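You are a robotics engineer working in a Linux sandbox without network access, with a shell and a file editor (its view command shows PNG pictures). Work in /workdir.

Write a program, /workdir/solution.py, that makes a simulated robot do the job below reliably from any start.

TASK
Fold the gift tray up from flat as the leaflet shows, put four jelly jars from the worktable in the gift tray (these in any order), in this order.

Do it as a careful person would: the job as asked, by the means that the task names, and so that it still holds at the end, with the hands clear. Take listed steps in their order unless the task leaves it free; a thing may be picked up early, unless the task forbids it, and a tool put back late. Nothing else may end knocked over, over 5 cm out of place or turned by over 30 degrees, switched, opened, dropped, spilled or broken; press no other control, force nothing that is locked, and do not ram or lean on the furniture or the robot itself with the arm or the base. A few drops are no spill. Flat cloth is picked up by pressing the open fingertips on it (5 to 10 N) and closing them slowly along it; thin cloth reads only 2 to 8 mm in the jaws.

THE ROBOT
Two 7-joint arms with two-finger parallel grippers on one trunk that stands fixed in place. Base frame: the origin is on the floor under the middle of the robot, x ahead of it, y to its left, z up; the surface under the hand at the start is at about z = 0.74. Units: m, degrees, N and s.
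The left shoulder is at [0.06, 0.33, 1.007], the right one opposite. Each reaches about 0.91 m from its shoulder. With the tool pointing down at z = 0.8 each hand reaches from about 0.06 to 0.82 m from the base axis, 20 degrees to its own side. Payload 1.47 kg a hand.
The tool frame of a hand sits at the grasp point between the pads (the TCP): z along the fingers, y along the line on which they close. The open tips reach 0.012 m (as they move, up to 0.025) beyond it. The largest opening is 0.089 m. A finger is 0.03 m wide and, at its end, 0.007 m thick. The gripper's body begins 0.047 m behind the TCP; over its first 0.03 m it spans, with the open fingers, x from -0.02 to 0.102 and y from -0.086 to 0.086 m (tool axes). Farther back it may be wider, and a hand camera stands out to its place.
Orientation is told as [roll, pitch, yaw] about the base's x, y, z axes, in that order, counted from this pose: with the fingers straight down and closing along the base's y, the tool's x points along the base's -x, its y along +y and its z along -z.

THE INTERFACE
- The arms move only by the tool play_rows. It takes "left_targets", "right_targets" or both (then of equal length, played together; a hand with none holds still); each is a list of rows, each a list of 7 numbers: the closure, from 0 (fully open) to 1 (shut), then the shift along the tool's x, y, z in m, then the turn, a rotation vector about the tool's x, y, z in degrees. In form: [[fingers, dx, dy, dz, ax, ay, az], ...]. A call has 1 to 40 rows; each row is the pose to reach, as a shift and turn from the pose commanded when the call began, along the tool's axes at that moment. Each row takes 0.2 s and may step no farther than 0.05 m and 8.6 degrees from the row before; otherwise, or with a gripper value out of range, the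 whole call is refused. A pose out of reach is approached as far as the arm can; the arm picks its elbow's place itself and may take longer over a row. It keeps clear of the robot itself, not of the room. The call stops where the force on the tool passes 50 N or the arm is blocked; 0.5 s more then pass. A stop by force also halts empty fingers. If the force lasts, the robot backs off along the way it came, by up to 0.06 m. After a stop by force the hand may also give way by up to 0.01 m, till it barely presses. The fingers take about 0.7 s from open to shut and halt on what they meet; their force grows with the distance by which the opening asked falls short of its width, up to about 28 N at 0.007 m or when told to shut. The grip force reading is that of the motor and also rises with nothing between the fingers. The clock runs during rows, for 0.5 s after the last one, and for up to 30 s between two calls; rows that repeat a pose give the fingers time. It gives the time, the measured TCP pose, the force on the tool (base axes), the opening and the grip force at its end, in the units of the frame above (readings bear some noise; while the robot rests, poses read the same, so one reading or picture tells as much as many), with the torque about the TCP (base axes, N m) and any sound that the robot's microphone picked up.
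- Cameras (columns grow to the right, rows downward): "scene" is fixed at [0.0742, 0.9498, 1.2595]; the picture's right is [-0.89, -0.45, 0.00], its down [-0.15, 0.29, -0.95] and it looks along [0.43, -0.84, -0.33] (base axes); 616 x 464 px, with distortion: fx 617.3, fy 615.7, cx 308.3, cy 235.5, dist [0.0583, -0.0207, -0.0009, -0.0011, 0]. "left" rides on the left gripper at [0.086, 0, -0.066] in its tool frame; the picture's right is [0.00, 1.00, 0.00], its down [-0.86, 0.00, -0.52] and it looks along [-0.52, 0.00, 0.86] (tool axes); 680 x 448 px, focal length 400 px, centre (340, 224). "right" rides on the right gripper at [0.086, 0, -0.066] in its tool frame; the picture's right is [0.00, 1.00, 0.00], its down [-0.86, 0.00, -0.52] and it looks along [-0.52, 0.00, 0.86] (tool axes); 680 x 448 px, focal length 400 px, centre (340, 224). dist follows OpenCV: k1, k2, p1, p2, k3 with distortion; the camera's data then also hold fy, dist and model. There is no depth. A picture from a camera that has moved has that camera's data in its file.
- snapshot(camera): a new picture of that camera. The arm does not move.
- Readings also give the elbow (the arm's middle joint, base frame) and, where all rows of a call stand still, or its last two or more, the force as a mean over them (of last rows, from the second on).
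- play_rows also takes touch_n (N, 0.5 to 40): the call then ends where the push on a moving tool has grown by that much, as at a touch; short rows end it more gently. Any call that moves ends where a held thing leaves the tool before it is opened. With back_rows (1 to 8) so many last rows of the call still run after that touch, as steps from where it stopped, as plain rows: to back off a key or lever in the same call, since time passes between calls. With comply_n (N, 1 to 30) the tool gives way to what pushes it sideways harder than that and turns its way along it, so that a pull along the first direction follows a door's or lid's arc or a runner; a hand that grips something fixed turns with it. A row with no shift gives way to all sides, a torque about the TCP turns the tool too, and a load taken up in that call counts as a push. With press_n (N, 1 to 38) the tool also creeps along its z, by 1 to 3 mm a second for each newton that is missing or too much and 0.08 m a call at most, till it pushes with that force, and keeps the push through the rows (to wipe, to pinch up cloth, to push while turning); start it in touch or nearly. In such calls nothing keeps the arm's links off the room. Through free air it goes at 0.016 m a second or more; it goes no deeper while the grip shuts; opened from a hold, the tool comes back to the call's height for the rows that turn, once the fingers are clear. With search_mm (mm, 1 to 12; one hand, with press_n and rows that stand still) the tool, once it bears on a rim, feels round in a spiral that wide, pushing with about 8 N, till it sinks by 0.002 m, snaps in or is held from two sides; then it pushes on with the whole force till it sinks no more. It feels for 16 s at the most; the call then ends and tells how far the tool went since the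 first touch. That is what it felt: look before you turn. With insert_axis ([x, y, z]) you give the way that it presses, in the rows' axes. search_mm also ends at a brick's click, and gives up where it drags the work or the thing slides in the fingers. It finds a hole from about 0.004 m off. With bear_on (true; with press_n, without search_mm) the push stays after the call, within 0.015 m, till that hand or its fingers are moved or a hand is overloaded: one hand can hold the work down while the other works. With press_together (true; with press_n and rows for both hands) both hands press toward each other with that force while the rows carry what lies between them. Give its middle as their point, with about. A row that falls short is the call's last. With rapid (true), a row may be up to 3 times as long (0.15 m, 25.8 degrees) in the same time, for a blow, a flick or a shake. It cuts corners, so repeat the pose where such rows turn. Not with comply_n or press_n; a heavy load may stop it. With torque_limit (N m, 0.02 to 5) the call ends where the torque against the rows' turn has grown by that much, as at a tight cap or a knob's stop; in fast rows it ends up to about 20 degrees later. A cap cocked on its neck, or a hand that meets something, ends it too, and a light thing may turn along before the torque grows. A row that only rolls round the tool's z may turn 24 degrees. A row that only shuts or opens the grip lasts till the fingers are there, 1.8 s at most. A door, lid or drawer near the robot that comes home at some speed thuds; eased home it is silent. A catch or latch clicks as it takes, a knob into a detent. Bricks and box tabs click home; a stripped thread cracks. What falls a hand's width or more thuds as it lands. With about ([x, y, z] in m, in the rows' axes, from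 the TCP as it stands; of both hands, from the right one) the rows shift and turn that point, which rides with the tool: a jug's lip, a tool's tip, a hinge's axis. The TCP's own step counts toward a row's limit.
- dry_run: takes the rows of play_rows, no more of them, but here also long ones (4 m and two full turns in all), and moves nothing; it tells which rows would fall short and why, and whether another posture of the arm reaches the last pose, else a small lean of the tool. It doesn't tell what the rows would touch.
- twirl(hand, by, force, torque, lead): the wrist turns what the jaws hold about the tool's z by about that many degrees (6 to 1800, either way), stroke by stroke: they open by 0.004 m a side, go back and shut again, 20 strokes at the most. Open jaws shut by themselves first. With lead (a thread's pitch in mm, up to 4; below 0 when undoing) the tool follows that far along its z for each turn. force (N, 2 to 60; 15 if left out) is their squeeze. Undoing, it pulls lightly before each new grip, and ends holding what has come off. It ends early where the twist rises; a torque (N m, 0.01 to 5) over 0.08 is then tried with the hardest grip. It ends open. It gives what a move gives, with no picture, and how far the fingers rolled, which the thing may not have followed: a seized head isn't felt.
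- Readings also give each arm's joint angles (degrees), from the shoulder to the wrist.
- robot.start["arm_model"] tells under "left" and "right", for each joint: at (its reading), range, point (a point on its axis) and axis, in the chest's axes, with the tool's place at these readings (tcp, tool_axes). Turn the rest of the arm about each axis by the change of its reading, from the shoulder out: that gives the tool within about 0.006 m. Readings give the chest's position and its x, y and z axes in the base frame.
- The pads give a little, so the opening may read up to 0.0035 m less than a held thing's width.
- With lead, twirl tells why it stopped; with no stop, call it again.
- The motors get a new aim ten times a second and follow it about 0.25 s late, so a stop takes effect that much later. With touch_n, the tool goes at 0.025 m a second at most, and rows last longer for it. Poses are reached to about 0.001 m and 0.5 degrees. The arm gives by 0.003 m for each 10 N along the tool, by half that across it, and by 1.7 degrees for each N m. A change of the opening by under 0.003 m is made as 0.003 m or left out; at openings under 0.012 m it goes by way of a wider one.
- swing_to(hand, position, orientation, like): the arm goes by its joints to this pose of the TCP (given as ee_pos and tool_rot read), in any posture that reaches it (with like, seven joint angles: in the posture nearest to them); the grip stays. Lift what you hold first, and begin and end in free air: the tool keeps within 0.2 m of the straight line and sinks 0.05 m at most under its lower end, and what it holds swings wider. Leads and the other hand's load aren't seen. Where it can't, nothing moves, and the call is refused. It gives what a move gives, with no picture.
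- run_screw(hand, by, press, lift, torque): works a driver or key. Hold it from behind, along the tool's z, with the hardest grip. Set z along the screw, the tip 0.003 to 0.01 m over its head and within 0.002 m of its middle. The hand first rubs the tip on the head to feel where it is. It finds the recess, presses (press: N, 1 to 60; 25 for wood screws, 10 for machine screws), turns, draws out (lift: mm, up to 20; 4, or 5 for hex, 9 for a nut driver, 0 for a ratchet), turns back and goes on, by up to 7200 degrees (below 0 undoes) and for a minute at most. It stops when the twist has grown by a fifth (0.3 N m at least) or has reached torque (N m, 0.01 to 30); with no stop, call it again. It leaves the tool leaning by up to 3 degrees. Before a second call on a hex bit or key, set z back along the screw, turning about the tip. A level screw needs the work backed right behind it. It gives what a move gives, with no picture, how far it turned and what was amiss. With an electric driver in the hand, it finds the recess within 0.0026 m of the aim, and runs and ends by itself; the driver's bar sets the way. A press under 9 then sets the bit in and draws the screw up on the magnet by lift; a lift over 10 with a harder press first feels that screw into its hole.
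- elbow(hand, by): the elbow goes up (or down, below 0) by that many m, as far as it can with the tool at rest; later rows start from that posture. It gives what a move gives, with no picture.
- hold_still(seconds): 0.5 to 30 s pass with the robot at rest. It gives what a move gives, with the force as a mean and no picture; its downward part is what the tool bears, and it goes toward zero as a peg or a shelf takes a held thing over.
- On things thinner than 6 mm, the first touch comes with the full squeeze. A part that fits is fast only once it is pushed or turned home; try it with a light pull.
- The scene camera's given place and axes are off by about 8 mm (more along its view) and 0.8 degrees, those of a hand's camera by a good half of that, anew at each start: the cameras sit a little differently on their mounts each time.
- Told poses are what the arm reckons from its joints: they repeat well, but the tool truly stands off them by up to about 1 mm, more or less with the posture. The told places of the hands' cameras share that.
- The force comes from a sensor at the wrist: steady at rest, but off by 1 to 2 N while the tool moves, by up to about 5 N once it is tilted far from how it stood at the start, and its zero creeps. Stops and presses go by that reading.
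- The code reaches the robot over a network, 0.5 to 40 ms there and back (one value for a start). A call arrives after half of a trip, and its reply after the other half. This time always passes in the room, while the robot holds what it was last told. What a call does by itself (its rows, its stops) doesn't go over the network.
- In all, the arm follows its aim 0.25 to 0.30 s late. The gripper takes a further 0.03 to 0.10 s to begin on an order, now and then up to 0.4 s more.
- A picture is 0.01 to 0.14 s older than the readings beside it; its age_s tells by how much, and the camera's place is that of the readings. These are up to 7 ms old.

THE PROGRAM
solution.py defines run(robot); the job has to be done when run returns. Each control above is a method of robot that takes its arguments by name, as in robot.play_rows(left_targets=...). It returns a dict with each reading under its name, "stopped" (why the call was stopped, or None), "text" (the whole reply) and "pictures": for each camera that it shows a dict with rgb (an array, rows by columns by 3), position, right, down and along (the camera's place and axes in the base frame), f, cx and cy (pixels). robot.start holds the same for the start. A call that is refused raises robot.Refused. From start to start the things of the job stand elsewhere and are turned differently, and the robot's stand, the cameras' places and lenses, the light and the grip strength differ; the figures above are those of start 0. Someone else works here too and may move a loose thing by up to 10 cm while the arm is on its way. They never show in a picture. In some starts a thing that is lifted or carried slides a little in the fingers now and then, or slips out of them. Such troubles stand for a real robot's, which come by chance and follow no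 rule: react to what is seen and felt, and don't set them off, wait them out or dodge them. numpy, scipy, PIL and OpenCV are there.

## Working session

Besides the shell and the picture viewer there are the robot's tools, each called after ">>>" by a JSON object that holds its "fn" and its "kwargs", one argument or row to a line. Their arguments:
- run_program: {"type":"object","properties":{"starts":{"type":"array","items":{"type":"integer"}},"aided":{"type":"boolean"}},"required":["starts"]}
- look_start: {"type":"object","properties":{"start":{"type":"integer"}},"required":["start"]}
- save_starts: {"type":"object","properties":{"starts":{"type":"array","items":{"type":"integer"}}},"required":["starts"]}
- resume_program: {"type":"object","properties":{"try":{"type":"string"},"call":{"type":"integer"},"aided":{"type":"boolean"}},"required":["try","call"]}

Start 0 reads:
t: 0.0
left_ee_pos: [0.4508, 0.1054, 1.0547]
left_tool_rot: [0.0, 0.0, 0.0]
left_ft_force: [0.0, 0.0, 0.0]
left_wrist_torque: [0.0, 0.0, 0.0]
left_opening: 0.0888
left_finger_force: 0.0
left_joint angles: [28.3, -5.6, 1.5, 108.7, 0.1, 76.9, -150.2]
left_elbow: [0.0799, 0.3179, 1.3041]
right_ee_pos: [0.4105, -0.213, 1.0419]
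right_tool_rot: [0.0, -0.1, 0.0]
right_ft_force: [0.1, 0.1, 0.0]
right_wrist_torque: [-0.01, 0.01, 0.0]
right_opening: 0.0888
right_finger_force: 0.0
right_joint angles: [79.2, -34.7, -46.8, 124.5, -24.8, 81.6, -138.2]
right_elbow: [0.0717, -0.472, 1.2679]
chest position: [-0.0002, -0.0001, 1.007]
chest axes: [[1.0, -0.0002, 0.0], [0.0002, 1.0, 0.0], [0.0, 0.0, 1.0]]
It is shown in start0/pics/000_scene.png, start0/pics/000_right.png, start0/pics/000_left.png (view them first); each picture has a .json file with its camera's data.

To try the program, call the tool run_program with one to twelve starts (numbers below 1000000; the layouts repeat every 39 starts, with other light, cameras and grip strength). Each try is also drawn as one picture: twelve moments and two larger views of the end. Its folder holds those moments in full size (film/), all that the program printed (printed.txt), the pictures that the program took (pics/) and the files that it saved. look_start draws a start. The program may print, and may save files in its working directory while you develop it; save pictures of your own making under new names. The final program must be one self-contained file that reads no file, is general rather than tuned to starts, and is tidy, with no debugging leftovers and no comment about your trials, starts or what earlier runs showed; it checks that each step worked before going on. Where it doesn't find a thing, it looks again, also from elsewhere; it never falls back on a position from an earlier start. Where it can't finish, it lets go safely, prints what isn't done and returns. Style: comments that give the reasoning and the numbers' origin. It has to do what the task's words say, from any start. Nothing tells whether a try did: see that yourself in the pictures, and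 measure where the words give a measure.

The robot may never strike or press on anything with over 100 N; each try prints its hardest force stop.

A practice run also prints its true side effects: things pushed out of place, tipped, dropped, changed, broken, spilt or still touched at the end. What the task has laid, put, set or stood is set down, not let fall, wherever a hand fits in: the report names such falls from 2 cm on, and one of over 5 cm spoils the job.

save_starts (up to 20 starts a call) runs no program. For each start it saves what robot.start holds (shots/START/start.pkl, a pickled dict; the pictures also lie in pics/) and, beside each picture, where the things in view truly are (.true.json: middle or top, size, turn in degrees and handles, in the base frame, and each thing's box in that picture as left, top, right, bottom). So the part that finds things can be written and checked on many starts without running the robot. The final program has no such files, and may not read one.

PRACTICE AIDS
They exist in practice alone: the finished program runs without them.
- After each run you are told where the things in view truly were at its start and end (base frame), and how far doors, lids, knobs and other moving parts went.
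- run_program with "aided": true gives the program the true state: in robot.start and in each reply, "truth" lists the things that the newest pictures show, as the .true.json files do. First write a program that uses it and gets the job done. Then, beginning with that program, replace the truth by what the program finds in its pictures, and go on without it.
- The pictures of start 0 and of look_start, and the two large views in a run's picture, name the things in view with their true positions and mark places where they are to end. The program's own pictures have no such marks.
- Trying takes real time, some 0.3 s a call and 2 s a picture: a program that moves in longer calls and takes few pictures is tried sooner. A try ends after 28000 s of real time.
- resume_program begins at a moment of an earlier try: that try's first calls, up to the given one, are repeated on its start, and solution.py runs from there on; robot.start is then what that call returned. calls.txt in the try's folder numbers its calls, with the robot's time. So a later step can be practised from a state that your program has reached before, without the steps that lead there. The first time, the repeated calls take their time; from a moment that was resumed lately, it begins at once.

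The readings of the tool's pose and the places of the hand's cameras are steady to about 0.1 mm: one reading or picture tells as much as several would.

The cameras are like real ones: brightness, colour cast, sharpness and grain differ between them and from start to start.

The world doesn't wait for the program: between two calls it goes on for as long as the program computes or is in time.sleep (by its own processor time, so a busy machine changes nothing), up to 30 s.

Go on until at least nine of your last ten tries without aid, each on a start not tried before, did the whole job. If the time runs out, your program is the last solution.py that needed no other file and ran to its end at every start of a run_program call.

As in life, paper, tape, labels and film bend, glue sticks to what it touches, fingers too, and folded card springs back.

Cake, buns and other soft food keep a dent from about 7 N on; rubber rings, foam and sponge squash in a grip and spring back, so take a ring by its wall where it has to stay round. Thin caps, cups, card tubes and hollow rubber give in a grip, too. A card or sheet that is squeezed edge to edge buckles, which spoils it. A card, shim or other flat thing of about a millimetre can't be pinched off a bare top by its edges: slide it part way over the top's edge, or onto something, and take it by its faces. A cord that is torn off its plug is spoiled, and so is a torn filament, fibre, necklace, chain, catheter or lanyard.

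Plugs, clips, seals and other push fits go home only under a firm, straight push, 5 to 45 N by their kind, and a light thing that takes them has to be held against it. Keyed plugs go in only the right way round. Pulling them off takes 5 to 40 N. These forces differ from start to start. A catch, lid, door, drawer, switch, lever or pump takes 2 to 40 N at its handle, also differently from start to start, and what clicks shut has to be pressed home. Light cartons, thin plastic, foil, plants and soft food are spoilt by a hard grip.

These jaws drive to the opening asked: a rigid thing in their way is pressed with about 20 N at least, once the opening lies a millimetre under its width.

```bash
cd /workdir; ls -laR . | head -50; cat start0/pics/*.json; nproc; free -g; python3 -c "import cv2, numpy, scipy; print(cv2.__version__, numpy.__version__, scipy.__version__)"
```

```text
.:
total 16
drwxr-xr-x  4 agent agent 4096 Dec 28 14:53 .
drwxr-xr-x 22 root  root  4096 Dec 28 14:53 ..
drwxr-xr-x  2 agent agent 4096 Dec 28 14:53 pics
drwxr-xr-x  3 agent agent 4096 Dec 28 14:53 start0

./pics:
total 8
drwxr-xr-x 2 agent agent 4096 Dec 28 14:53 .
drwxr-xr-x 4 agent agent 4096 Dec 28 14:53 ..

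./start0:
total 12
drwxr-xr-x 3 agent agent 4096 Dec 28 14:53 .
drwxr-xr-x 4 agent agent 4096 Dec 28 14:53 ..
drwxr-xr-x 2 agent agent 4096 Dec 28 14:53 pics

./start0/pics:
total 1300
drwxr-xr-x 2 agent agent   4096 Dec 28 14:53 .
drwxr-xr-x 3 agent agent   4096 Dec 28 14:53 ..
-rw-r--r-- 1 agent agent    196 Jan  1  1970 000_left.json
-rw-r--r-- 1 agent agent 454163 Jan  1  1970 000_left.png
-rw-r--r-- 1 agent agent    197 Jan  1  1970 000_right.json
-rw-r--r-- 1 agent agent 379798 Jan  1  1970 000_right.png
-rw-r--r-- 1 agent agent    275 Jan  1  1970 000_scene.json
-rw-r--r-- 1 agent agent 473501 Jan  1  1970 000_scene.png
{"position": [0.3643, 0.1047, 1.1198], "right": [-0.0003, 1.0, 0.0017], "down": [0.8557, -0.0006, 0.5176], "along": [0.5176, 0.0016, -0.8557], "f": 399.9, "cx": 340.0, "cy": 224.0, "age_s": 0.017}{"position": [0.3246, -0.2135, 1.1083], "right": [-0.0003, 1.0, 0.0017], "down": [0.8552, -0.0007, 0.5183], "along": [0.5183, 0.0016, -0.8552], "f": 399.9, "cx": 340.0, "cy": 224.0, "age_s": 0.022}{"position": [0.0742, 0.9498, 1.2595], "right": [-0.8915, -0.453, 0.0], "down": [-0.1474, 0.29, -0.9456], "along": [0.4284, -0.843, -0.3252], "f": 617.3, "cx": 308.3, "cy": 235.5, "fy": 615.7, "dist": [0.0583, -0.0207, -0.0009, -0.0011, 0], "model": "radial", "age_s": 0.108}2
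               total        used        free      shared  buff/cache   available
Mem:               3           0           3           0           0           3
Swap:              0           0           0
4.12.0 2.3.5 1.16.1
```

View /workdir/start0/pics/000_scene.png

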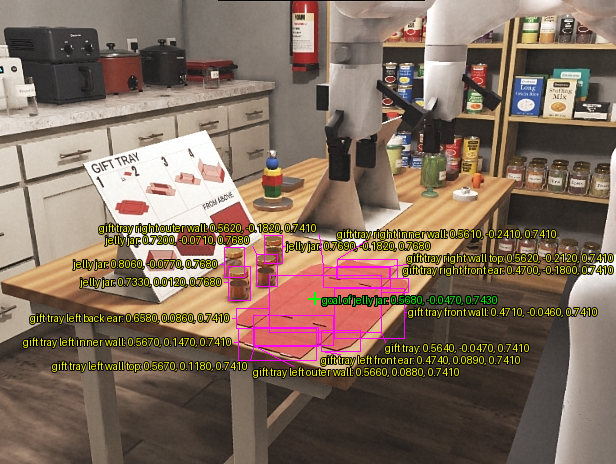

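View /workdir/start0/pics/000_right.png

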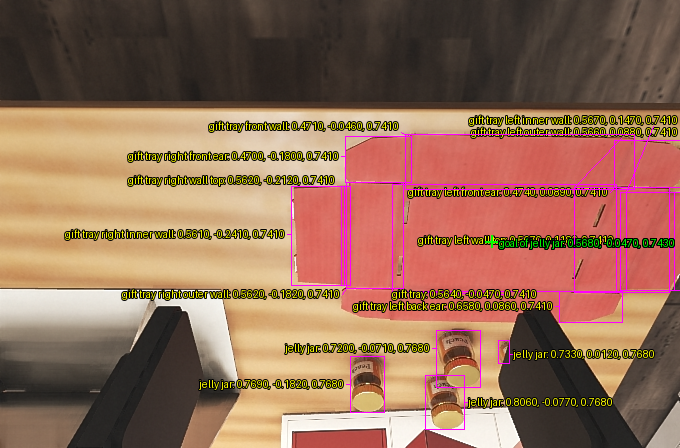

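View /workdir/start0/pics/000_left.png

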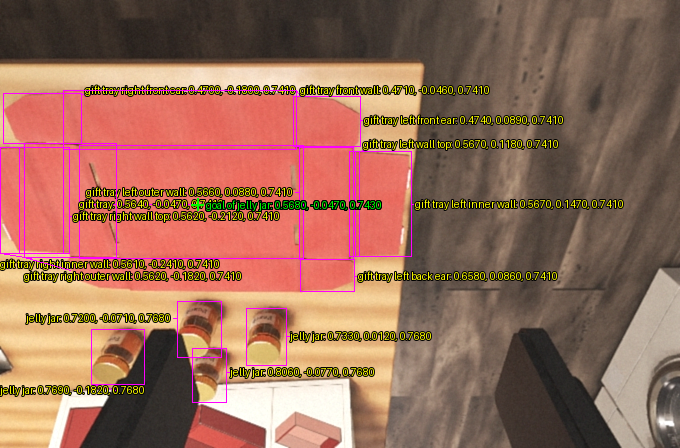

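>>> {"fn": "save_starts", "kwargs": {
  "starts": [0,1,2,3,4,5,6,7,8,9,10,11,12,13,14,15,16,17,18,19]
}}

```text
shots/0: start.pkl, pics/000_scene.true.json, pics/000_right.true.json, pics/000_left.true.json
shots/1: start.pkl, pics/000_scene.true.json, pics/000_right.true.json, pics/000_left.true.json
shots/2: start.pkl, pics/000_scene.true.json, pics/000_right.true.json, pics/000_left.true.json
shots/3: start.pkl, pics/000_scene.true.json, pics/000_right.true.json, pics/000_left.true.json
shots/4: start.pkl, pics/000_scene.true.json, pics/000_right.true.json, pics/000_left.true.json
shots/5: start.pkl, pics/000_scene.true.json, pics/000_right.true.json, pics/000_left.true.json
shots/6: start.pkl, pics/000_scene.true.json, pics/000_right.true.json, pics/000_left.true.json
shots/7: start.pkl, pics/000_scene.true.json, pics/000_right.true.json, pics/000_left.true.json
shots/8: start.pkl, pics/000_scene.true.json, pics/000_right.true.json, pics/000_left.true.json
shots/9: start.pkl, pics/000_scene.true.json, pics/000_right.true.json, pics/000_left.true.json
shots/10: start.pkl, pics/000_scene.true.json, pics/000_right.true.json, pics/000_left.true.json
shots/11: start.pkl, pics/000_scene.true.json, pics/000_right.true.json, pics/000_left.true.json
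shots/12: start.pkl, pics/000_scene.true.json, pics/000_right.true.json, pics/000_left.true.json
shots/13: start.pkl, pics/000_scene.true.json, pics/000_right.true.json, pics/000_left.true.json
shots/14: start.pkl, pics/000_scene.true.json, pics/000_right.true.json, pics/000_left.true.json
shots/15: start.pkl, pics/000_scene.true.json, pics/000_right.true.json, pics/000_left.true.json
shots/16: start.pkl, pics/000_scene.true.json, pics/000_right.true.json, pics/000_left.true.json
shots/17: start.pkl, pics/000_scene.true.json, pics/000_right.true.json, pics/000_left.true.json
shots/18: start.pkl, pics/000_scene.true.json, pics/000_right.true.json, pics/000_left.true.json
shots/19: start.pkl, pics/000_scene.true.json, pics/000_right.true.json, pics/000_left.true.json
```

```bash
cd /workdir; ls shots/0/pics; cat shots/0/pics/000_scene.true.json; echo; python3 -c "
import pickle
s=pickle.load(open('shots/0/start.pkl','rb'))
for k,v in s.items():
    if k!='pictures': print(k, v)
print({k:{a:b for a,b in v.items() if a!='rgb'} for k,v in s['pictures'].items()})
"
```

```text
000_left.json
000_left.png
000_left.true.json
000_right.json
000_right.png
000_right.true.json
000_scene.json
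000_scene.png
000_scene.true.json
{"time_s": 0.0, "things": [{"name": "gift tray", "centre": [0.564, -0.047, 0.741], "size": [0.216, 0.133, 0.003], "yaw": -91.0, "tilt": 0, "foot_top_z": [0.74, 0.743], "box": [269, 275, 381, 332]}, {"name": "jelly jar", "centre": [0.733, 0.012, 0.768], "size": [0.043, 0.043, 0.056], "yaw": -73.0, "tilt": 0, "foot_top_z": [0.74, 0.796], "box": [228, 266, 250, 300]}, {"name": "gift tray inside", "top": [0.568, -0.047, 0.743], "size": [0.172, 0.106], "yaw": -91.0}, {"name": "jelly jar", "centre": [0.806, -0.077, 0.768], "size": [0.043, 0.043, 0.056], "yaw": -88.0, "tilt": 0, "foot_top_z": [0.74, 0.796], "box": [224, 247, 244, 277]}, {"name": "jelly jar", "centre": [0.769, -0.182, 0.768], "size": [0.043, 0.043, 0.056], "yaw": -62.0, "tilt": 0, "foot_top_z": [0.74, 0.796], "box": [264, 235, 282, 263]}, {"name": "jelly jar", "centre": [0.72, -0.071, 0.768], "size": [0.043, 0.043, 0.056], "yaw": -85.0, "tilt": 0, "foot_top_z": [0.74, 0.796], "box": [256, 254, 277, 286]}, {"name": "gift tray right front ear", "centre": [0.47, -0.18, 0.741], "handles": [[0.474, -0.205, 0.741]], "moves": "turns", "axis": [-1.0, 0.02, 0.0], "pivot": [0.469, -0.151, 0.741], "now": 0.0, "shut_open": [90.0, 0.0], "box": [381, 278, 408, 292]}, {"name": "gift tray left front ear", "centre": [0.474, 0.089, 0.741], "handles": [[0.479, 0.114, 0.741]], "moves": "turns", "axis": [1.0, -0.02, 0.0], "pivot": [0.472, 0.059, 0.741], "now": 0.0, "shut_open": [90.0, 0.0], "box": [321, 330, 360, 351]}, {"name": "gift tray left wall top", "centre": [0.567, 0.118, 0.741], "moves": "turns", "axis": [1.0, -0.02, 0.0], "pivot": [0.567, 0.114, 0.741], "now": 0.0, "shut_open": [90.0, 0.0], "box": [254, 327, 318, 346]}, {"name": "gift tray left outer wall", "centre": [0.566, 0.088, 0.741],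 "moves": "turns", "axis": [1.0, -0.02, 0.0], "pivot": [0.566, 0.061, 0.741], "now": 0.0, "shut_open": [90.0, 0.0], "box": [253, 315, 333, 345]}, {"name": "gift tray right wall top", "centre": [0.562, -0.212, 0.741], "moves": "turns", "axis": [-1.0, 0.02, 0.0], "pivot": [0.562, -0.208, 0.741], "now": 0.0, "shut_open": [90.0, 0.0], "box": [336, 266, 389, 278]}, {"name": "gift tray left inner wall", "centre": [0.567, 0.147, 0.741], "handles": [[0.567, 0.165, 0.741]], "moves": "turns", "axis": [1.0, -0.02, 0.0], "pivot": [0.567, 0.121, 0.741], "now": 0.0, "shut_open": [90.0, 0.0], "box": [238, 328, 316, 360]}, {"name": "gift tray right inner wall", "centre": [0.561, -0.241, 0.741], "handles": [[0.561, -0.259, 0.741]], "moves": "turns", "axis": [-1.0, 0.02, 0.0], "pivot": [0.562, -0.215, 0.741], "now": 0.0, "shut_open": [90.0, 0.0], "box": [337, 259, 397, 278]}, {"name": "gift tray right outer wall", "centre": [0.562, -0.182, 0.741], "moves": "turns", "axis": [-1.0, 0.02, 0.0], "pivot": [0.563, -0.155, 0.741], "now": 0.0, "shut_open": [90.0, 0.0], "box": [323, 267, 390, 287]}, {"name": "gift tray front wall", "centre": [0.471, -0.046, 0.741], "moves": "turns", "axis": [0.02, 1.0, 0.0], "pivot": [0.498, -0.046, 0.741], "now": 0.0, "shut_open": [90.0, 0.0], "box": [334, 288, 404, 338]}, {"name": "gift tray left back ear", "centre": [0.658, 0.086, 0.741], "handles": [[0.654, 0.111, 0.741]], "moves": "turns", "axis": [1.0, -0.02, 0.0], "pivot": [0.66, 0.056, 0.741], "now": 0.0, "shut_open": [90.0, 0.0], "box": [236, 308, 269, 328]}]}
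stopped None
text t: 0.0
left_ee_pos: [0.4508, 0.1054, 1.0547]
left_tool_rot: [0.0, 0.0, 0.0]
left_ft_force: [0.0, 0.0, 0.0]
left_wrist_torque: [0.0, 0.0, 0.0]
left_opening: 0.0888
left_finger_force: 0.0
left_joint angles: [28.3, -5.6, 1.5, 108.7, 0.1, 76.9, -150.2]
left_elbow: [0.0799, 0.3179, 1.3041]
right_ee_pos: [0.4105, -0.213, 1.0419]
right_tool_rot: [0.0, -0.1, 0.0]
right_ft_force: [0.1, 0.1, 0.0]
right_wrist_torque: [-0.01, 0.01, 0.0]
right_opening: 0.0888
right_finger_force: 0.0
right_joint angles: [79.2, -34.7, -46.8, 124.5, -24.8, 81.6, -138.2]
right_elbow: [0.0717, -0.472, 1.2679]
chest position: [-0.0002, -0.0001, 1.007]
chest axes: [[1.0, -0.0002, 0.0], [0.0002, 1.0, 0.0], [0.0, 0.0, 1.0]]
t 0.0
left_ee_pos [0.4508, 0.1054, 1.0547]
left_tool_rot [0.0, 0.0, 0.0]
left_ft_force [0.0, 0.0, 0.0]
left_wrist_torque [0.0, 0.0, 0.0]
left_opening 0.0888
left_finger_force 0.0
left_joint angles [28.3, -5.6, 1.5, 108.7, 0.1, 76.9, -150.2]
left_elbow [0.0799, 0.3179, 1.3041]
right_ee_pos [0.4105, -0.213, 1.0419]
right_tool_rot [0.0, -0.1, 0.0]
right_ft_force [0.1, 0.1, 0.0]
right_wrist_torque [-0.01, 0.01, 0.0]
right_opening 0.0888
right_finger_force 0.0
right_joint angles [79.2, -34.7, -46.8, 124.5, -24.8, 81.6, -138.2]
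right_elbow [0.0717, -0.472, 1.2679]
chest position [-0.0002, -0.0001, 1.007]
chest axes [[1.0, -0.0002, 0.0], [0.0002, 1.0, 0.0], [0.0, 0.0, 1.0]]
arm_model {'left': {'at': [28.29, -5.62, 1.52, 108.74, 0.13, 76.85, -150.21], 'range': [[-175.0, 175.0], [-116.0, 118.0], [-175.0, 175.0], [-3.0, 181.0], [-175.0, 175.0], [-95.0, 178.0], [-175.0, 175.0]], 'point': [[0.06, 0.33, 0.0], [0.06, 0.33, 0.0], [0.0347, 0.3436, 0.2916], [0.0801, 0.3176, 0.2967], [0.3848, 0.1431, 0.2944], [0.3848, 0.1431, 0.2944], [0.4508, 0.1054, 0.1975]], 'axis': [[0.0, 0.0, -1.0], [0.4739, 0.8806, 0.0], [0.0862, -0.0464, -0.9952], [0.497, 0.8677, 0.0026], [-0.8454, 0.4835, 0.2271], [0.4966, 0.868, 0.0003], [-0.0005, -0.0001, 1.0]], 'slides': [False, False, False, False, False, False, False], 'tcp': [0.4509, 0.1054, 0.0477], 'tool_axes': [[-1.0, -0.0004, -0.0005], [-0.0004, 1.0, 0.0001], [0.0005, 0.0001, -1.0]]}, 'right': {'at': [79.23, -34.68, -46.83, 124.48, -24.83, 81.64, -138.2], 'range': [[-175.0, 175.0], [-116.0, 118.0], [-175.0, 175.0], [-3.0, 181.0], [-175.0, 175.0], [-95.0, 178.0], [-175.0, 175.0]], 'point': [[0.06, -0.33, 0.0], [0.06, -0.33, 0.0], [0.0288, -0.4938, 0.2409], [0.072, -0.4719, 0.2614], [0.3538, -0.2634, 0.2815], [0.3538, -0.2634, 0.2815], [0.4106, -0.2127, 0.1846]], 'axis': [[0.0, 0.0, 1.0], [-0.9824, 0.1869, 0.0], [-0.1064, -0.559, 0.8223], [-0.56, 0.717, 0.415], [0.7375, 0.6597, -0.1445], [-0.6668, 0.7453, -0.0005], [0.001, 0.0002, -1.0]], 'slides': [False, False, False, False, False, False, False], 'tcp': [0.4107, -0.2127, 0.0348], 'tool_axes': [[-1.0, -0.0002, -0.001], [-0.0002, 1.0, 0.0002], [0.001, 0.0002, -1.0]]}}
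{'scene': {'position': array([0.0742, 0.9498, 1.2595]), 'right': array([-0.8915, -0.453 ,  0.    ]), 'down': array([-0.1474,  0.29  , -0.9456]), 'along': array([ 0.4284, -0.843 , -0.3252]), 'f': 617.3, 'cx': 308.3, 'cy': 235.5, 'fy': 615.7, 'dist': array([ 0.0583, -0.0207, -0.0009, -0.0011,  0.    ]), 'model': 'radial', 'age_s': 0.108}, 'right': {'position': array([ 0.3246, -0.2135,  1.1083]), 'right': array([-3.0e-04,  1.0e+00,  1.7e-03]), 'down': array([ 8.552e-01, -7.000e-04,  5.183e-01]), 'along': array([ 0.5183,  0.0016, -0.8552]), 'f': 399.9, 'cx': 340.0, 'cy': 224.0, 'age_s': 0.022}, 'left': {'position': array([0.3643, 0.1047, 1.1198]), 'right': array([-3.0e-04,  1.0e+00,  1.7e-03]), 'down': array([ 8.557e-01, -6.000e-04,  5.176e-01]), 'along': array([ 0.5176,  0.0016, -0.8557]), 'f': 399.9, 'cx': 340.0, 'cy': 224.0, 'age_s': 0.017}}
```

>>> {"fn": "save_starts", "kwargs": {
  "starts": [20,21,22,23,24,25,26,27,28,29,30,31,32,33,34,35,36,37,38]
}}

```text
shots/20: start.pkl, pics/000_scene.true.json, pics/000_right.true.json, pics/000_left.true.json
shots/21: start.pkl, pics/000_scene.true.json, pics/000_right.true.json, pics/000_left.true.json
shots/22: start.pkl, pics/000_scene.true.json, pics/000_right.true.json, pics/000_left.true.json
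shots/23: start.pkl, pics/000_scene.true.json, pics/000_right.true.json, pics/000_left.true.json
shots/24: start.pkl, pics/000_scene.true.json, pics/000_right.true.json, pics/000_left.true.json
shots/25: start.pkl, pics/000_scene.true.json, pics/000_right.true.json, pics/000_left.true.json
shots/26: start.pkl, pics/000_scene.true.json, pics/000_right.true.json, pics/000_left.true.json
shots/27: start.pkl, pics/000_scene.true.json, pics/000_right.true.json, pics/000_left.true.json
shots/28: start.pkl, pics/000_scene.true.json, pics/000_right.true.json, pics/000_left.true.json
shots/29: start.pkl, pics/000_scene.true.json, pics/000_right.true.json, pics/000_left.true.json
shots/30: start.pkl, pics/000_scene.true.json, pics/000_right.true.json, pics/000_left.true.json
shots/31: start.pkl, pics/000_scene.true.json, pics/000_right.true.json, pics/000_left.true.json
shots/32: start.pkl, pics/000_scene.true.json, pics/000_right.true.json, pics/000_left.true.json
shots/33: start.pkl, pics/000_scene.true.json, pics/000_right.true.json, pics/000_left.true.json
shots/34: start.pkl, pics/000_scene.true.json, pics/000_right.true.json, pics/000_left.true.json
shots/35: start.pkl, pics/000_scene.true.json, pics/000_right.true.json, pics/000_left.true.json
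shots/36: start.pkl, pics/000_scene.true.json, pics/000_right.true.json, pics/000_left.true.json
shots/37: start.pkl, pics/000_scene.true.json, pics/000_right.true.json, pics/000_left.true.json
shots/38: start.pkl, pics/000_scene.true.json, pics/000_right.true.json, pics/000_left.true.json
```

```bash
cd /workdir; mkdir -p dev; cat > dev/summ.py <<'E'
import json,pickle,numpy as np
for s in range(39):
    th={}
    jars=[]
    for c in ['scene','left','right']:
        for t in json.load(open(f'shots/{s}/pics/000_{c}.true.json'))['things']:
            if t['name']=='jelly jar':
                if t['centre'] not in [j['centre'] for j in jars]: jars.append(t)
            else: th[t['name']]=t
    st=pickle.load(open(f'shots/{s}/start.pkl','rb'))
    g=th.get('gift tray')
    others=[n for n in th if not n.startswith('gift tray')]
    print(s,g['centre'],g['size'],g['yaw'],'in',th.get('gift tray inside',{}).get('size'),'| jars',[j['centre'][:2] for j in jars],jars[0]['size'],others, st['left_ee_pos'],st['right_ee_pos'])
E
python3 dev/summ.py
python3 - <<'E'
from PIL import Image
for k in range(4):
    W=Image.new('RGB',(616*3,464*4))
    for i in range(10):
        s=k*10+i
        if s>38: break
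        W.paste(Image.open(f'/workdir/shots/{s}/pics/000_scene.png'),((i%3)*616,(i//3)*464))
    W.save(f'/workdir/dev/m{k}.png')
E
```

```text
0 [0.564, -0.047, 0.741] [0.216, 0.133, 0.003] -91.0 in [0.172, 0.106] | jars [[0.733, 0.012], [0.806, -0.077], [0.769, -0.182], [0.72, -0.071]] [0.043, 0.043, 0.056] [] [0.4508, 0.1054, 1.0547] [0.4105, -0.213, 1.0419]
1 [0.492, -0.037, 0.741] [0.216, 0.133, 0.003] -106.0 in [0.172, 0.106] | jars [[0.688, -0.103], [0.688, 0.149], [0.704, -0.028], [0.699, 0.041]] [0.043, 0.043, 0.056] [] [0.4265, 0.1795, 1.0488] [0.4219, -0.1904, 1.0723]
2 [0.546, 0.044, 0.741] [0.216, 0.133, 0.003] -106.0 in [0.172, 0.106] | jars [[0.735, -0.006], [0.778, -0.095], [0.744, 0.087], [0.725, -0.204]] [0.043, 0.043, 0.056] [] [0.419, 0.1964, 1.0752] [0.4305, -0.1697, 1.0726]
3 [0.585, 0.096, 0.741] [0.216, 0.133, 0.003] -94.0 in [0.172, 0.106] | jars [[0.738, -0.049], [0.781, -0.139], [0.752, 0.039], [0.731, 0.108]] [0.043, 0.043, 0.056] [] [0.4006, 0.2319, 1.0786] [0.44, -0.1442, 0.9941]
4 [0.566, -0.028, 0.741] [0.216, 0.133, 0.003] 63.0 in [0.172, 0.106] | jars [[0.741, 0.193], [0.806, 0.017], [0.743, -0.112], [0.785, 0.087]] [0.043, 0.043, 0.056] [] [0.4371, 0.1504, 1.0008] [0.4402, -0.143, 1.0163]
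5 [0.578, 0.073, 0.741] [0.216, 0.133, 0.003] -66.0 in [0.172, 0.106] | jars [[0.783, 0.042], [0.786, -0.122], [0.803, 0.124], [0.773, -0.038]] [0.043, 0.043, 0.056] [] [0.5801, 0.2729, 0.9951] [0.4471, -0.1191, 0.9878]
6 [0.598, 0.126, 0.741] [0.216, 0.133, 0.003] -98.0 in [0.172, 0.106] | jars [[0.779, -0.034], [0.785, 0.178], [0.785, 0.036], [0.776, 0.107]] [0.043, 0.043, 0.056] [] [0.397, 0.2379, 1.0421] [0.4377, -0.1507, 1.0595]
7 [0.587, 0.071, 0.741] [0.216, 0.133, 0.003] -92.0 in [0.172, 0.106] | jars [[0.783, 0.049], [0.784, -0.066], [0.798, 0.22], [0.795, 0.142]] [0.043, 0.043, 0.056] ['chew tower leaflet'] [0.4913, 0.3027, 0.9952] [0.5663, -0.1994, 0.9733]
8 [0.603, -0.084, 0.741] [0.216, 0.133, 0.003] -96.0 in [0.172, 0.106] | jars [[0.784, 0.019], [0.807, 0.089], [0.834, -0.05], [0.788, -0.136]] [0.043, 0.043, 0.056] ['chew tower leaflet'] [0.3797, 0.1002, 1.0682] [0.5901, -0.2515, 0.9862]
9 [0.609, -0.072, 0.741] [0.216, 0.133, 0.003] 72.0 in [0.172, 0.106] | jars [[0.775, 0.102], [0.768, -0.074], [0.778, -0.005], [0.796, -0.202]] [0.043, 0.043, 0.056] [] [0.4257, 0.182, 1.0572] [0.4098, -0.2151, 1.0636]
10 [0.584, 0.062, 0.741] [0.216, 0.133, 0.003] -77.0 in [0.172, 0.106] | jars [[0.822, 0.229], [0.785, 0.136], [0.774, -0.049], [0.842, 0.064]] [0.043, 0.043, 0.056] [] [0.5561, 0.3208, 1.0014] [0.4391, -0.1458, 1.0219]
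11 [0.558, -0.032, 0.741] [0.216, 0.133, 0.003] -87.0 in [0.172, 0.106] | jars [[0.818, 0.026], [0.811, 0.107], [0.776, 0.201], [0.776, -0.073]] [0.043, 0.043, 0.056] [] [0.4617, 0.2365, 1.0242] [0.4307, -0.1695, 1.0621]
12 [0.576, -0.061, 0.741] [0.216, 0.133, 0.003] -56.0 in [0.172, 0.106] | jars [[0.781, -0.068], [0.772, -0.214], [0.772, 0.085], [0.787, 0.016]] [0.043, 0.043, 0.056] ['chew tower leaflet'] [0.4277, 0.1779, 1.0343] [0.5385, -0.2973, 0.9816]
13 [0.533, 0.033, 0.741] [0.216, 0.133, 0.003] -71.0 in [0.172, 0.106] | jars [[0.722, -0.167], [0.742, 0.11], [0.777, 0.035], [0.735, -0.039]] [0.043, 0.043, 0.056] [] [0.4132, 0.2087, 1.0419] [0.3741, -0.1171, 1.0726]
14 [0.536, 0.088, 0.741] [0.216, 0.133, 0.003] -109.0 in [0.172, 0.106] | jars [[0.735, 0.038], [0.718, 0.148], [0.735, -0.049], [0.725, -0.166]] [0.043, 0.043, 0.056] [] [0.4174, 0.2005, 1.0302] [0.434, -0.1612, 1.0163]
15 [0.603, 0.109, 0.741] [0.216, 0.133, 0.003] -115.0 in [0.172, 0.106] | jars [[0.783, -0.066], [0.79, 0.196], [0.82, 0.088], [0.807, 0.004]] [0.043, 0.043, 0.056] [] [0.4227, 0.189, 1.045] [0.4391, -0.1462, 1.0458]
16 [0.57, 0.063, 0.741] [0.216, 0.133, 0.003] -92.0 in [0.172, 0.106] | jars [[0.837, -0.088], [0.793, 0.178], [0.803, 0.002], [0.795, 0.099]] [0.043, 0.043, 0.056] [] [0.422, 0.1901, 1.0282] [0.4274, -0.1784, 1.0337]
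17 [0.603, 0.168, 0.741] [0.216, 0.133, 0.003] -116.0 in [0.172, 0.106] | jars [[0.817, 0.084], [0.802, 0.232], [0.81, -0.022], [0.822, 0.151]] [0.043, 0.043, 0.056] [] [0.4225, 0.3068, 1.0158] [0.4593, -0.0532, 1.0012]
18 [0.586, 0.089, 0.742] [0.216, 0.133, 0.003] -129.0 in [0.172, 0.106] | jars [[0.778, 0.02], [0.772, 0.187], [0.767, -0.117], [0.784, 0.094]] [0.043, 0.043, 0.056] [] [0.4864, 0.2211, 0.9845] [0.4398, -0.1438, 1.0266]
19 [0.519, -0.031, 0.741] [0.216, 0.133, 0.003] 118.0 in [0.172, 0.106] | jars [[0.715, 0.002], [0.758, 0.109], [0.759, -0.075], [0.743, -0.151]] [0.043, 0.043, 0.056] [] [0.4322, 0.1656, 1.0024] [0.4049, -0.2237, 1.0771]
20 [0.518, -0.012, 0.741] [0.216, 0.133, 0.003] 75.0 in [0.172, 0.106] | jars [[0.751, 0.034], [0.779, 0.118], [0.779, -0.042], [0.752, -0.105]] [0.043, 0.043, 0.056] [] [0.5732, 0.193, 0.9781] [0.412, -0.2105, 1.0382]
21 [0.617, 0.134, 0.741] [0.216, 0.133, 0.003] -94.0 in [0.172, 0.106] | jars [[0.823, 0.139], [0.819, -0.039], [0.854, 0.059], [0.89, 0.212]] [0.043, 0.043, 0.056] [] [0.3889, 0.2509, 1.0531] [0.4521, -0.098, 0.9914]
22 [0.608, 0.064, 0.741] [0.216, 0.133, 0.003] -82.0 in [0.172, 0.106] | jars [[0.821, 0.035], [0.77, -0.11], [0.754, 0.142], [0.828, -0.035]] [0.043, 0.043, 0.056] [] [0.4155, 0.2041, 1.0623] [0.5405, -0.2083, 0.982]
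23 [0.518, -0.026, 0.741] [0.216, 0.133, 0.003] -68.0 in [0.172, 0.106] | jars [[0.758, 0.108], [0.734, 0.004], [0.743, -0.168], [0.755, -0.088]] [0.043, 0.043, 0.056] ['chew tower leaflet'] [0.3768, 0.1066, 1.0782] [0.553, -0.3135, 0.9913]
24 [0.532, 0.019, 0.741] [0.216, 0.133, 0.003] -110.0 in [0.172, 0.106] | jars [[0.723, -0.078], [0.745, 0.022], [0.732, 0.22], [0.717, 0.13]] [0.043, 0.043, 0.056] [] [0.4661, 0.2836, 1.0257] [0.4386, -0.1478, 1.0178]
25 [0.526, 0.015, 0.741] [0.216, 0.133, 0.003] -94.0 in [0.172, 0.106] | jars [[0.686, -0.007], [0.692, -0.157], [0.69, 0.099], [0.689, -0.078]] [0.043, 0.043, 0.056] [] [0.4132, 0.2085, 1.0659] [0.4183, -0.1983, 1.0261]
26 [0.587, -0.105, 0.742] [0.216, 0.133, 0.003] -84.0 in [0.172, 0.106] | jars [[0.783, -0.117], [0.754, 0.03], [0.706, 0.113], [0.765, -0.035]] [0.043, 0.043, 0.056] [] [0.4334, 0.1627, 1.051] [0.4188, -0.1967, 1.0328]
27 [0.498, -0.055, 0.741] [0.216, 0.133, 0.003] -93.0 in [0.172, 0.106] | jars [[0.683, -0.218], [0.683, -0.085], [0.757, 0.109], [0.71, 0.027]] [0.043, 0.043, 0.056] [] [0.3748, 0.1139, 1.0764] [0.4045, -0.2238, 1.0822]
28 [0.538, 0.031, 0.741] [0.216, 0.133, 0.003] -107.0 in [0.172, 0.106] | jars [[0.74, 0.035], [0.744, -0.121], [0.726, -0.041], [0.738, 0.162]] [0.043, 0.043, 0.056] ['chew tower leaflet'] [0.4257, 0.1818, 1.0567] [0.5219, -0.2411, 0.9868]
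29 [0.512, -0.005, 0.741] [0.216, 0.133, 0.003] -92.0 in [0.172, 0.106] | jars [[0.717, -0.097], [0.741, 0.098], [0.722, 0.177], [0.734, -0.006]] [0.043, 0.043, 0.056] [] [0.4587, 0.2073, 0.9984] [0.4414, -0.1386, 1.0108]
30 [0.486, -0.047, 0.741] [0.216, 0.133, 0.003] -98.0 in [0.172, 0.106] | jars [[0.736, -0.147], [0.725, 0.045], [0.697, 0.118], [0.717, -0.036]] [0.043, 0.043, 0.056] ['chew tower leaflet'] [0.4329, 0.1644, 1.0634] [0.5829, -0.3015, 1.0047]
31 [0.603, 0.077, 0.741] [0.216, 0.133, 0.003] 104.0 in [0.172, 0.106] | jars [[0.799, -0.169], [0.785, -0.012], [0.796, -0.103], [0.786, 0.076]] [0.043, 0.043, 0.056] [] [0.4285, 0.1744, 1.0552] [0.409, -0.2172, 1.0531]
32 [0.503, -0.05, 0.741] [0.216, 0.133, 0.003] 71.0 in [0.172, 0.106] | jars [[0.73, -0.112], [0.7, 0.166], [0.721, -0.037], [0.751, 0.066]] [0.043, 0.043, 0.056] [] [0.4318, 0.167, 0.9948] [0.4417, -0.2401, 1.0109]
33 [0.639, 0.189, 0.741] [0.216, 0.133, 0.003] -105.0 in [0.172, 0.106] | jars [[0.832, -0.042], [0.867, 0.164], [0.869, 0.238], [0.881, 0.073]] [0.043, 0.043, 0.056] [] [0.3852, 0.2572, 1.057] [0.4401, -0.1441, 1.0436]
34 [0.524, -0.144, 0.741] [0.216, 0.133, 0.003] -114.0 in [0.172, 0.106] | jars [[0.727, 0.03], [0.735, -0.135], [0.731, -0.041], [0.7, -0.207]] [0.043, 0.043, 0.056] [] [0.4421, 0.1388, 0.9993] [0.4099, -0.2137, 1.0533]
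35 [0.518, 0.005, 0.741] [0.216, 0.133, 0.003] -90.0 in [0.172, 0.106] | jars [[0.74, 0.135], [0.766, -0.102], [0.744, 0.025], [0.721, 0.224]] [0.043, 0.043, 0.056] [] [0.4248, 0.182, 1.0479] [0.3782, -0.0994, 1.0718]
36 [0.596, 0.195, 0.741] [0.216, 0.133, 0.003] -104.0 in [0.172, 0.106] | jars [[0.798, -0.01], [0.745, 0.154], [0.76, 0.056], [0.809, 0.177]] [0.043, 0.043, 0.056] ['chew tower leaflet'] [0.3962, 0.2394, 1.0815] [0.4528, -0.0977, 1.0302]
37 [0.544, 0.013, 0.741] [0.216, 0.133, 0.003] -110.0 in [0.172, 0.106] | jars [[0.739, 0.175], [0.734, 0.055], [0.736, -0.11], [0.73, -0.033]] [0.043, 0.043, 0.056] [] [0.4026, 0.2275, 1.0429] [0.4393, -0.1457, 1.0281]
38 [0.536, -0.009, 0.741] [0.216, 0.133, 0.003] 103.0 in [0.172, 0.106] | jars [[0.694, -0.016], [0.719, -0.095], [0.726, 0.071], [0.734, -0.169]] [0.043, 0.043, 0.056] ['chew tower leaflet'] [0.3772, 0.1041, 1.0658] [0.4759, -0.291, 0.9801]
```

View /workdir/dev/m0.png

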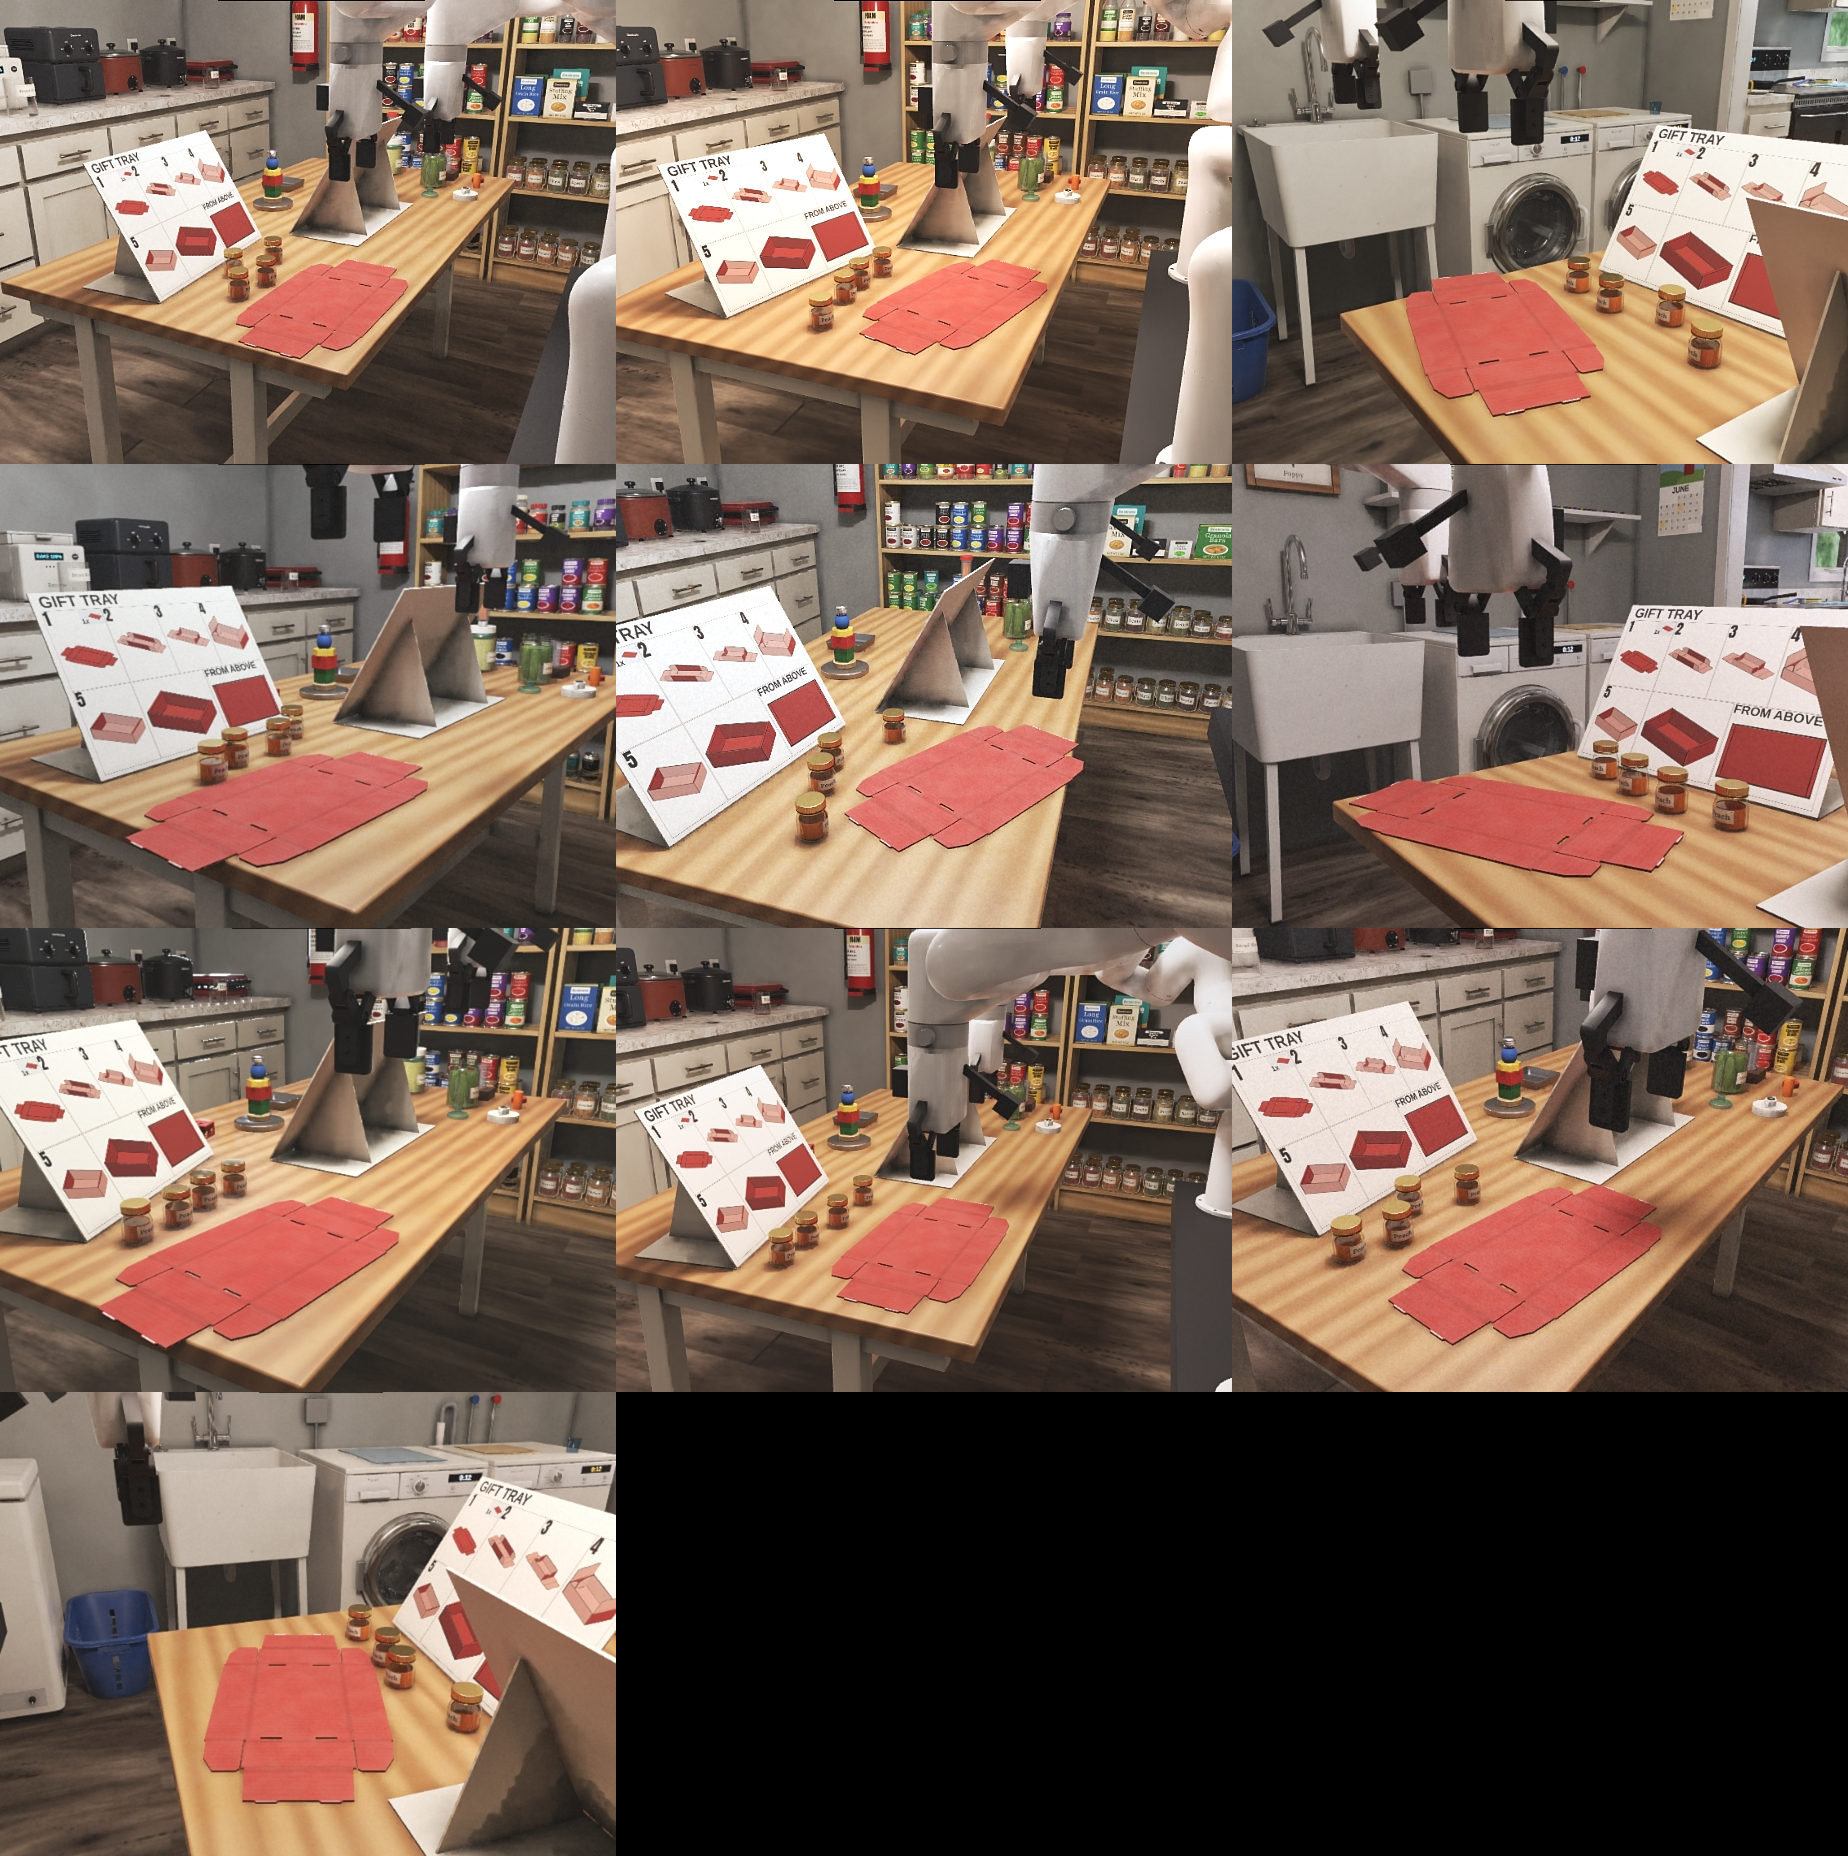

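```bash
cd /workdir; python3 - <<'E'
from PIL import Image
im=Image.open('shots/0/pics/000_scene.png').crop((60,110,420,380)).resize((1440,1080),Image.LANCZOS); im.save('dev/a.png')
E
```

```text
(no output)
```

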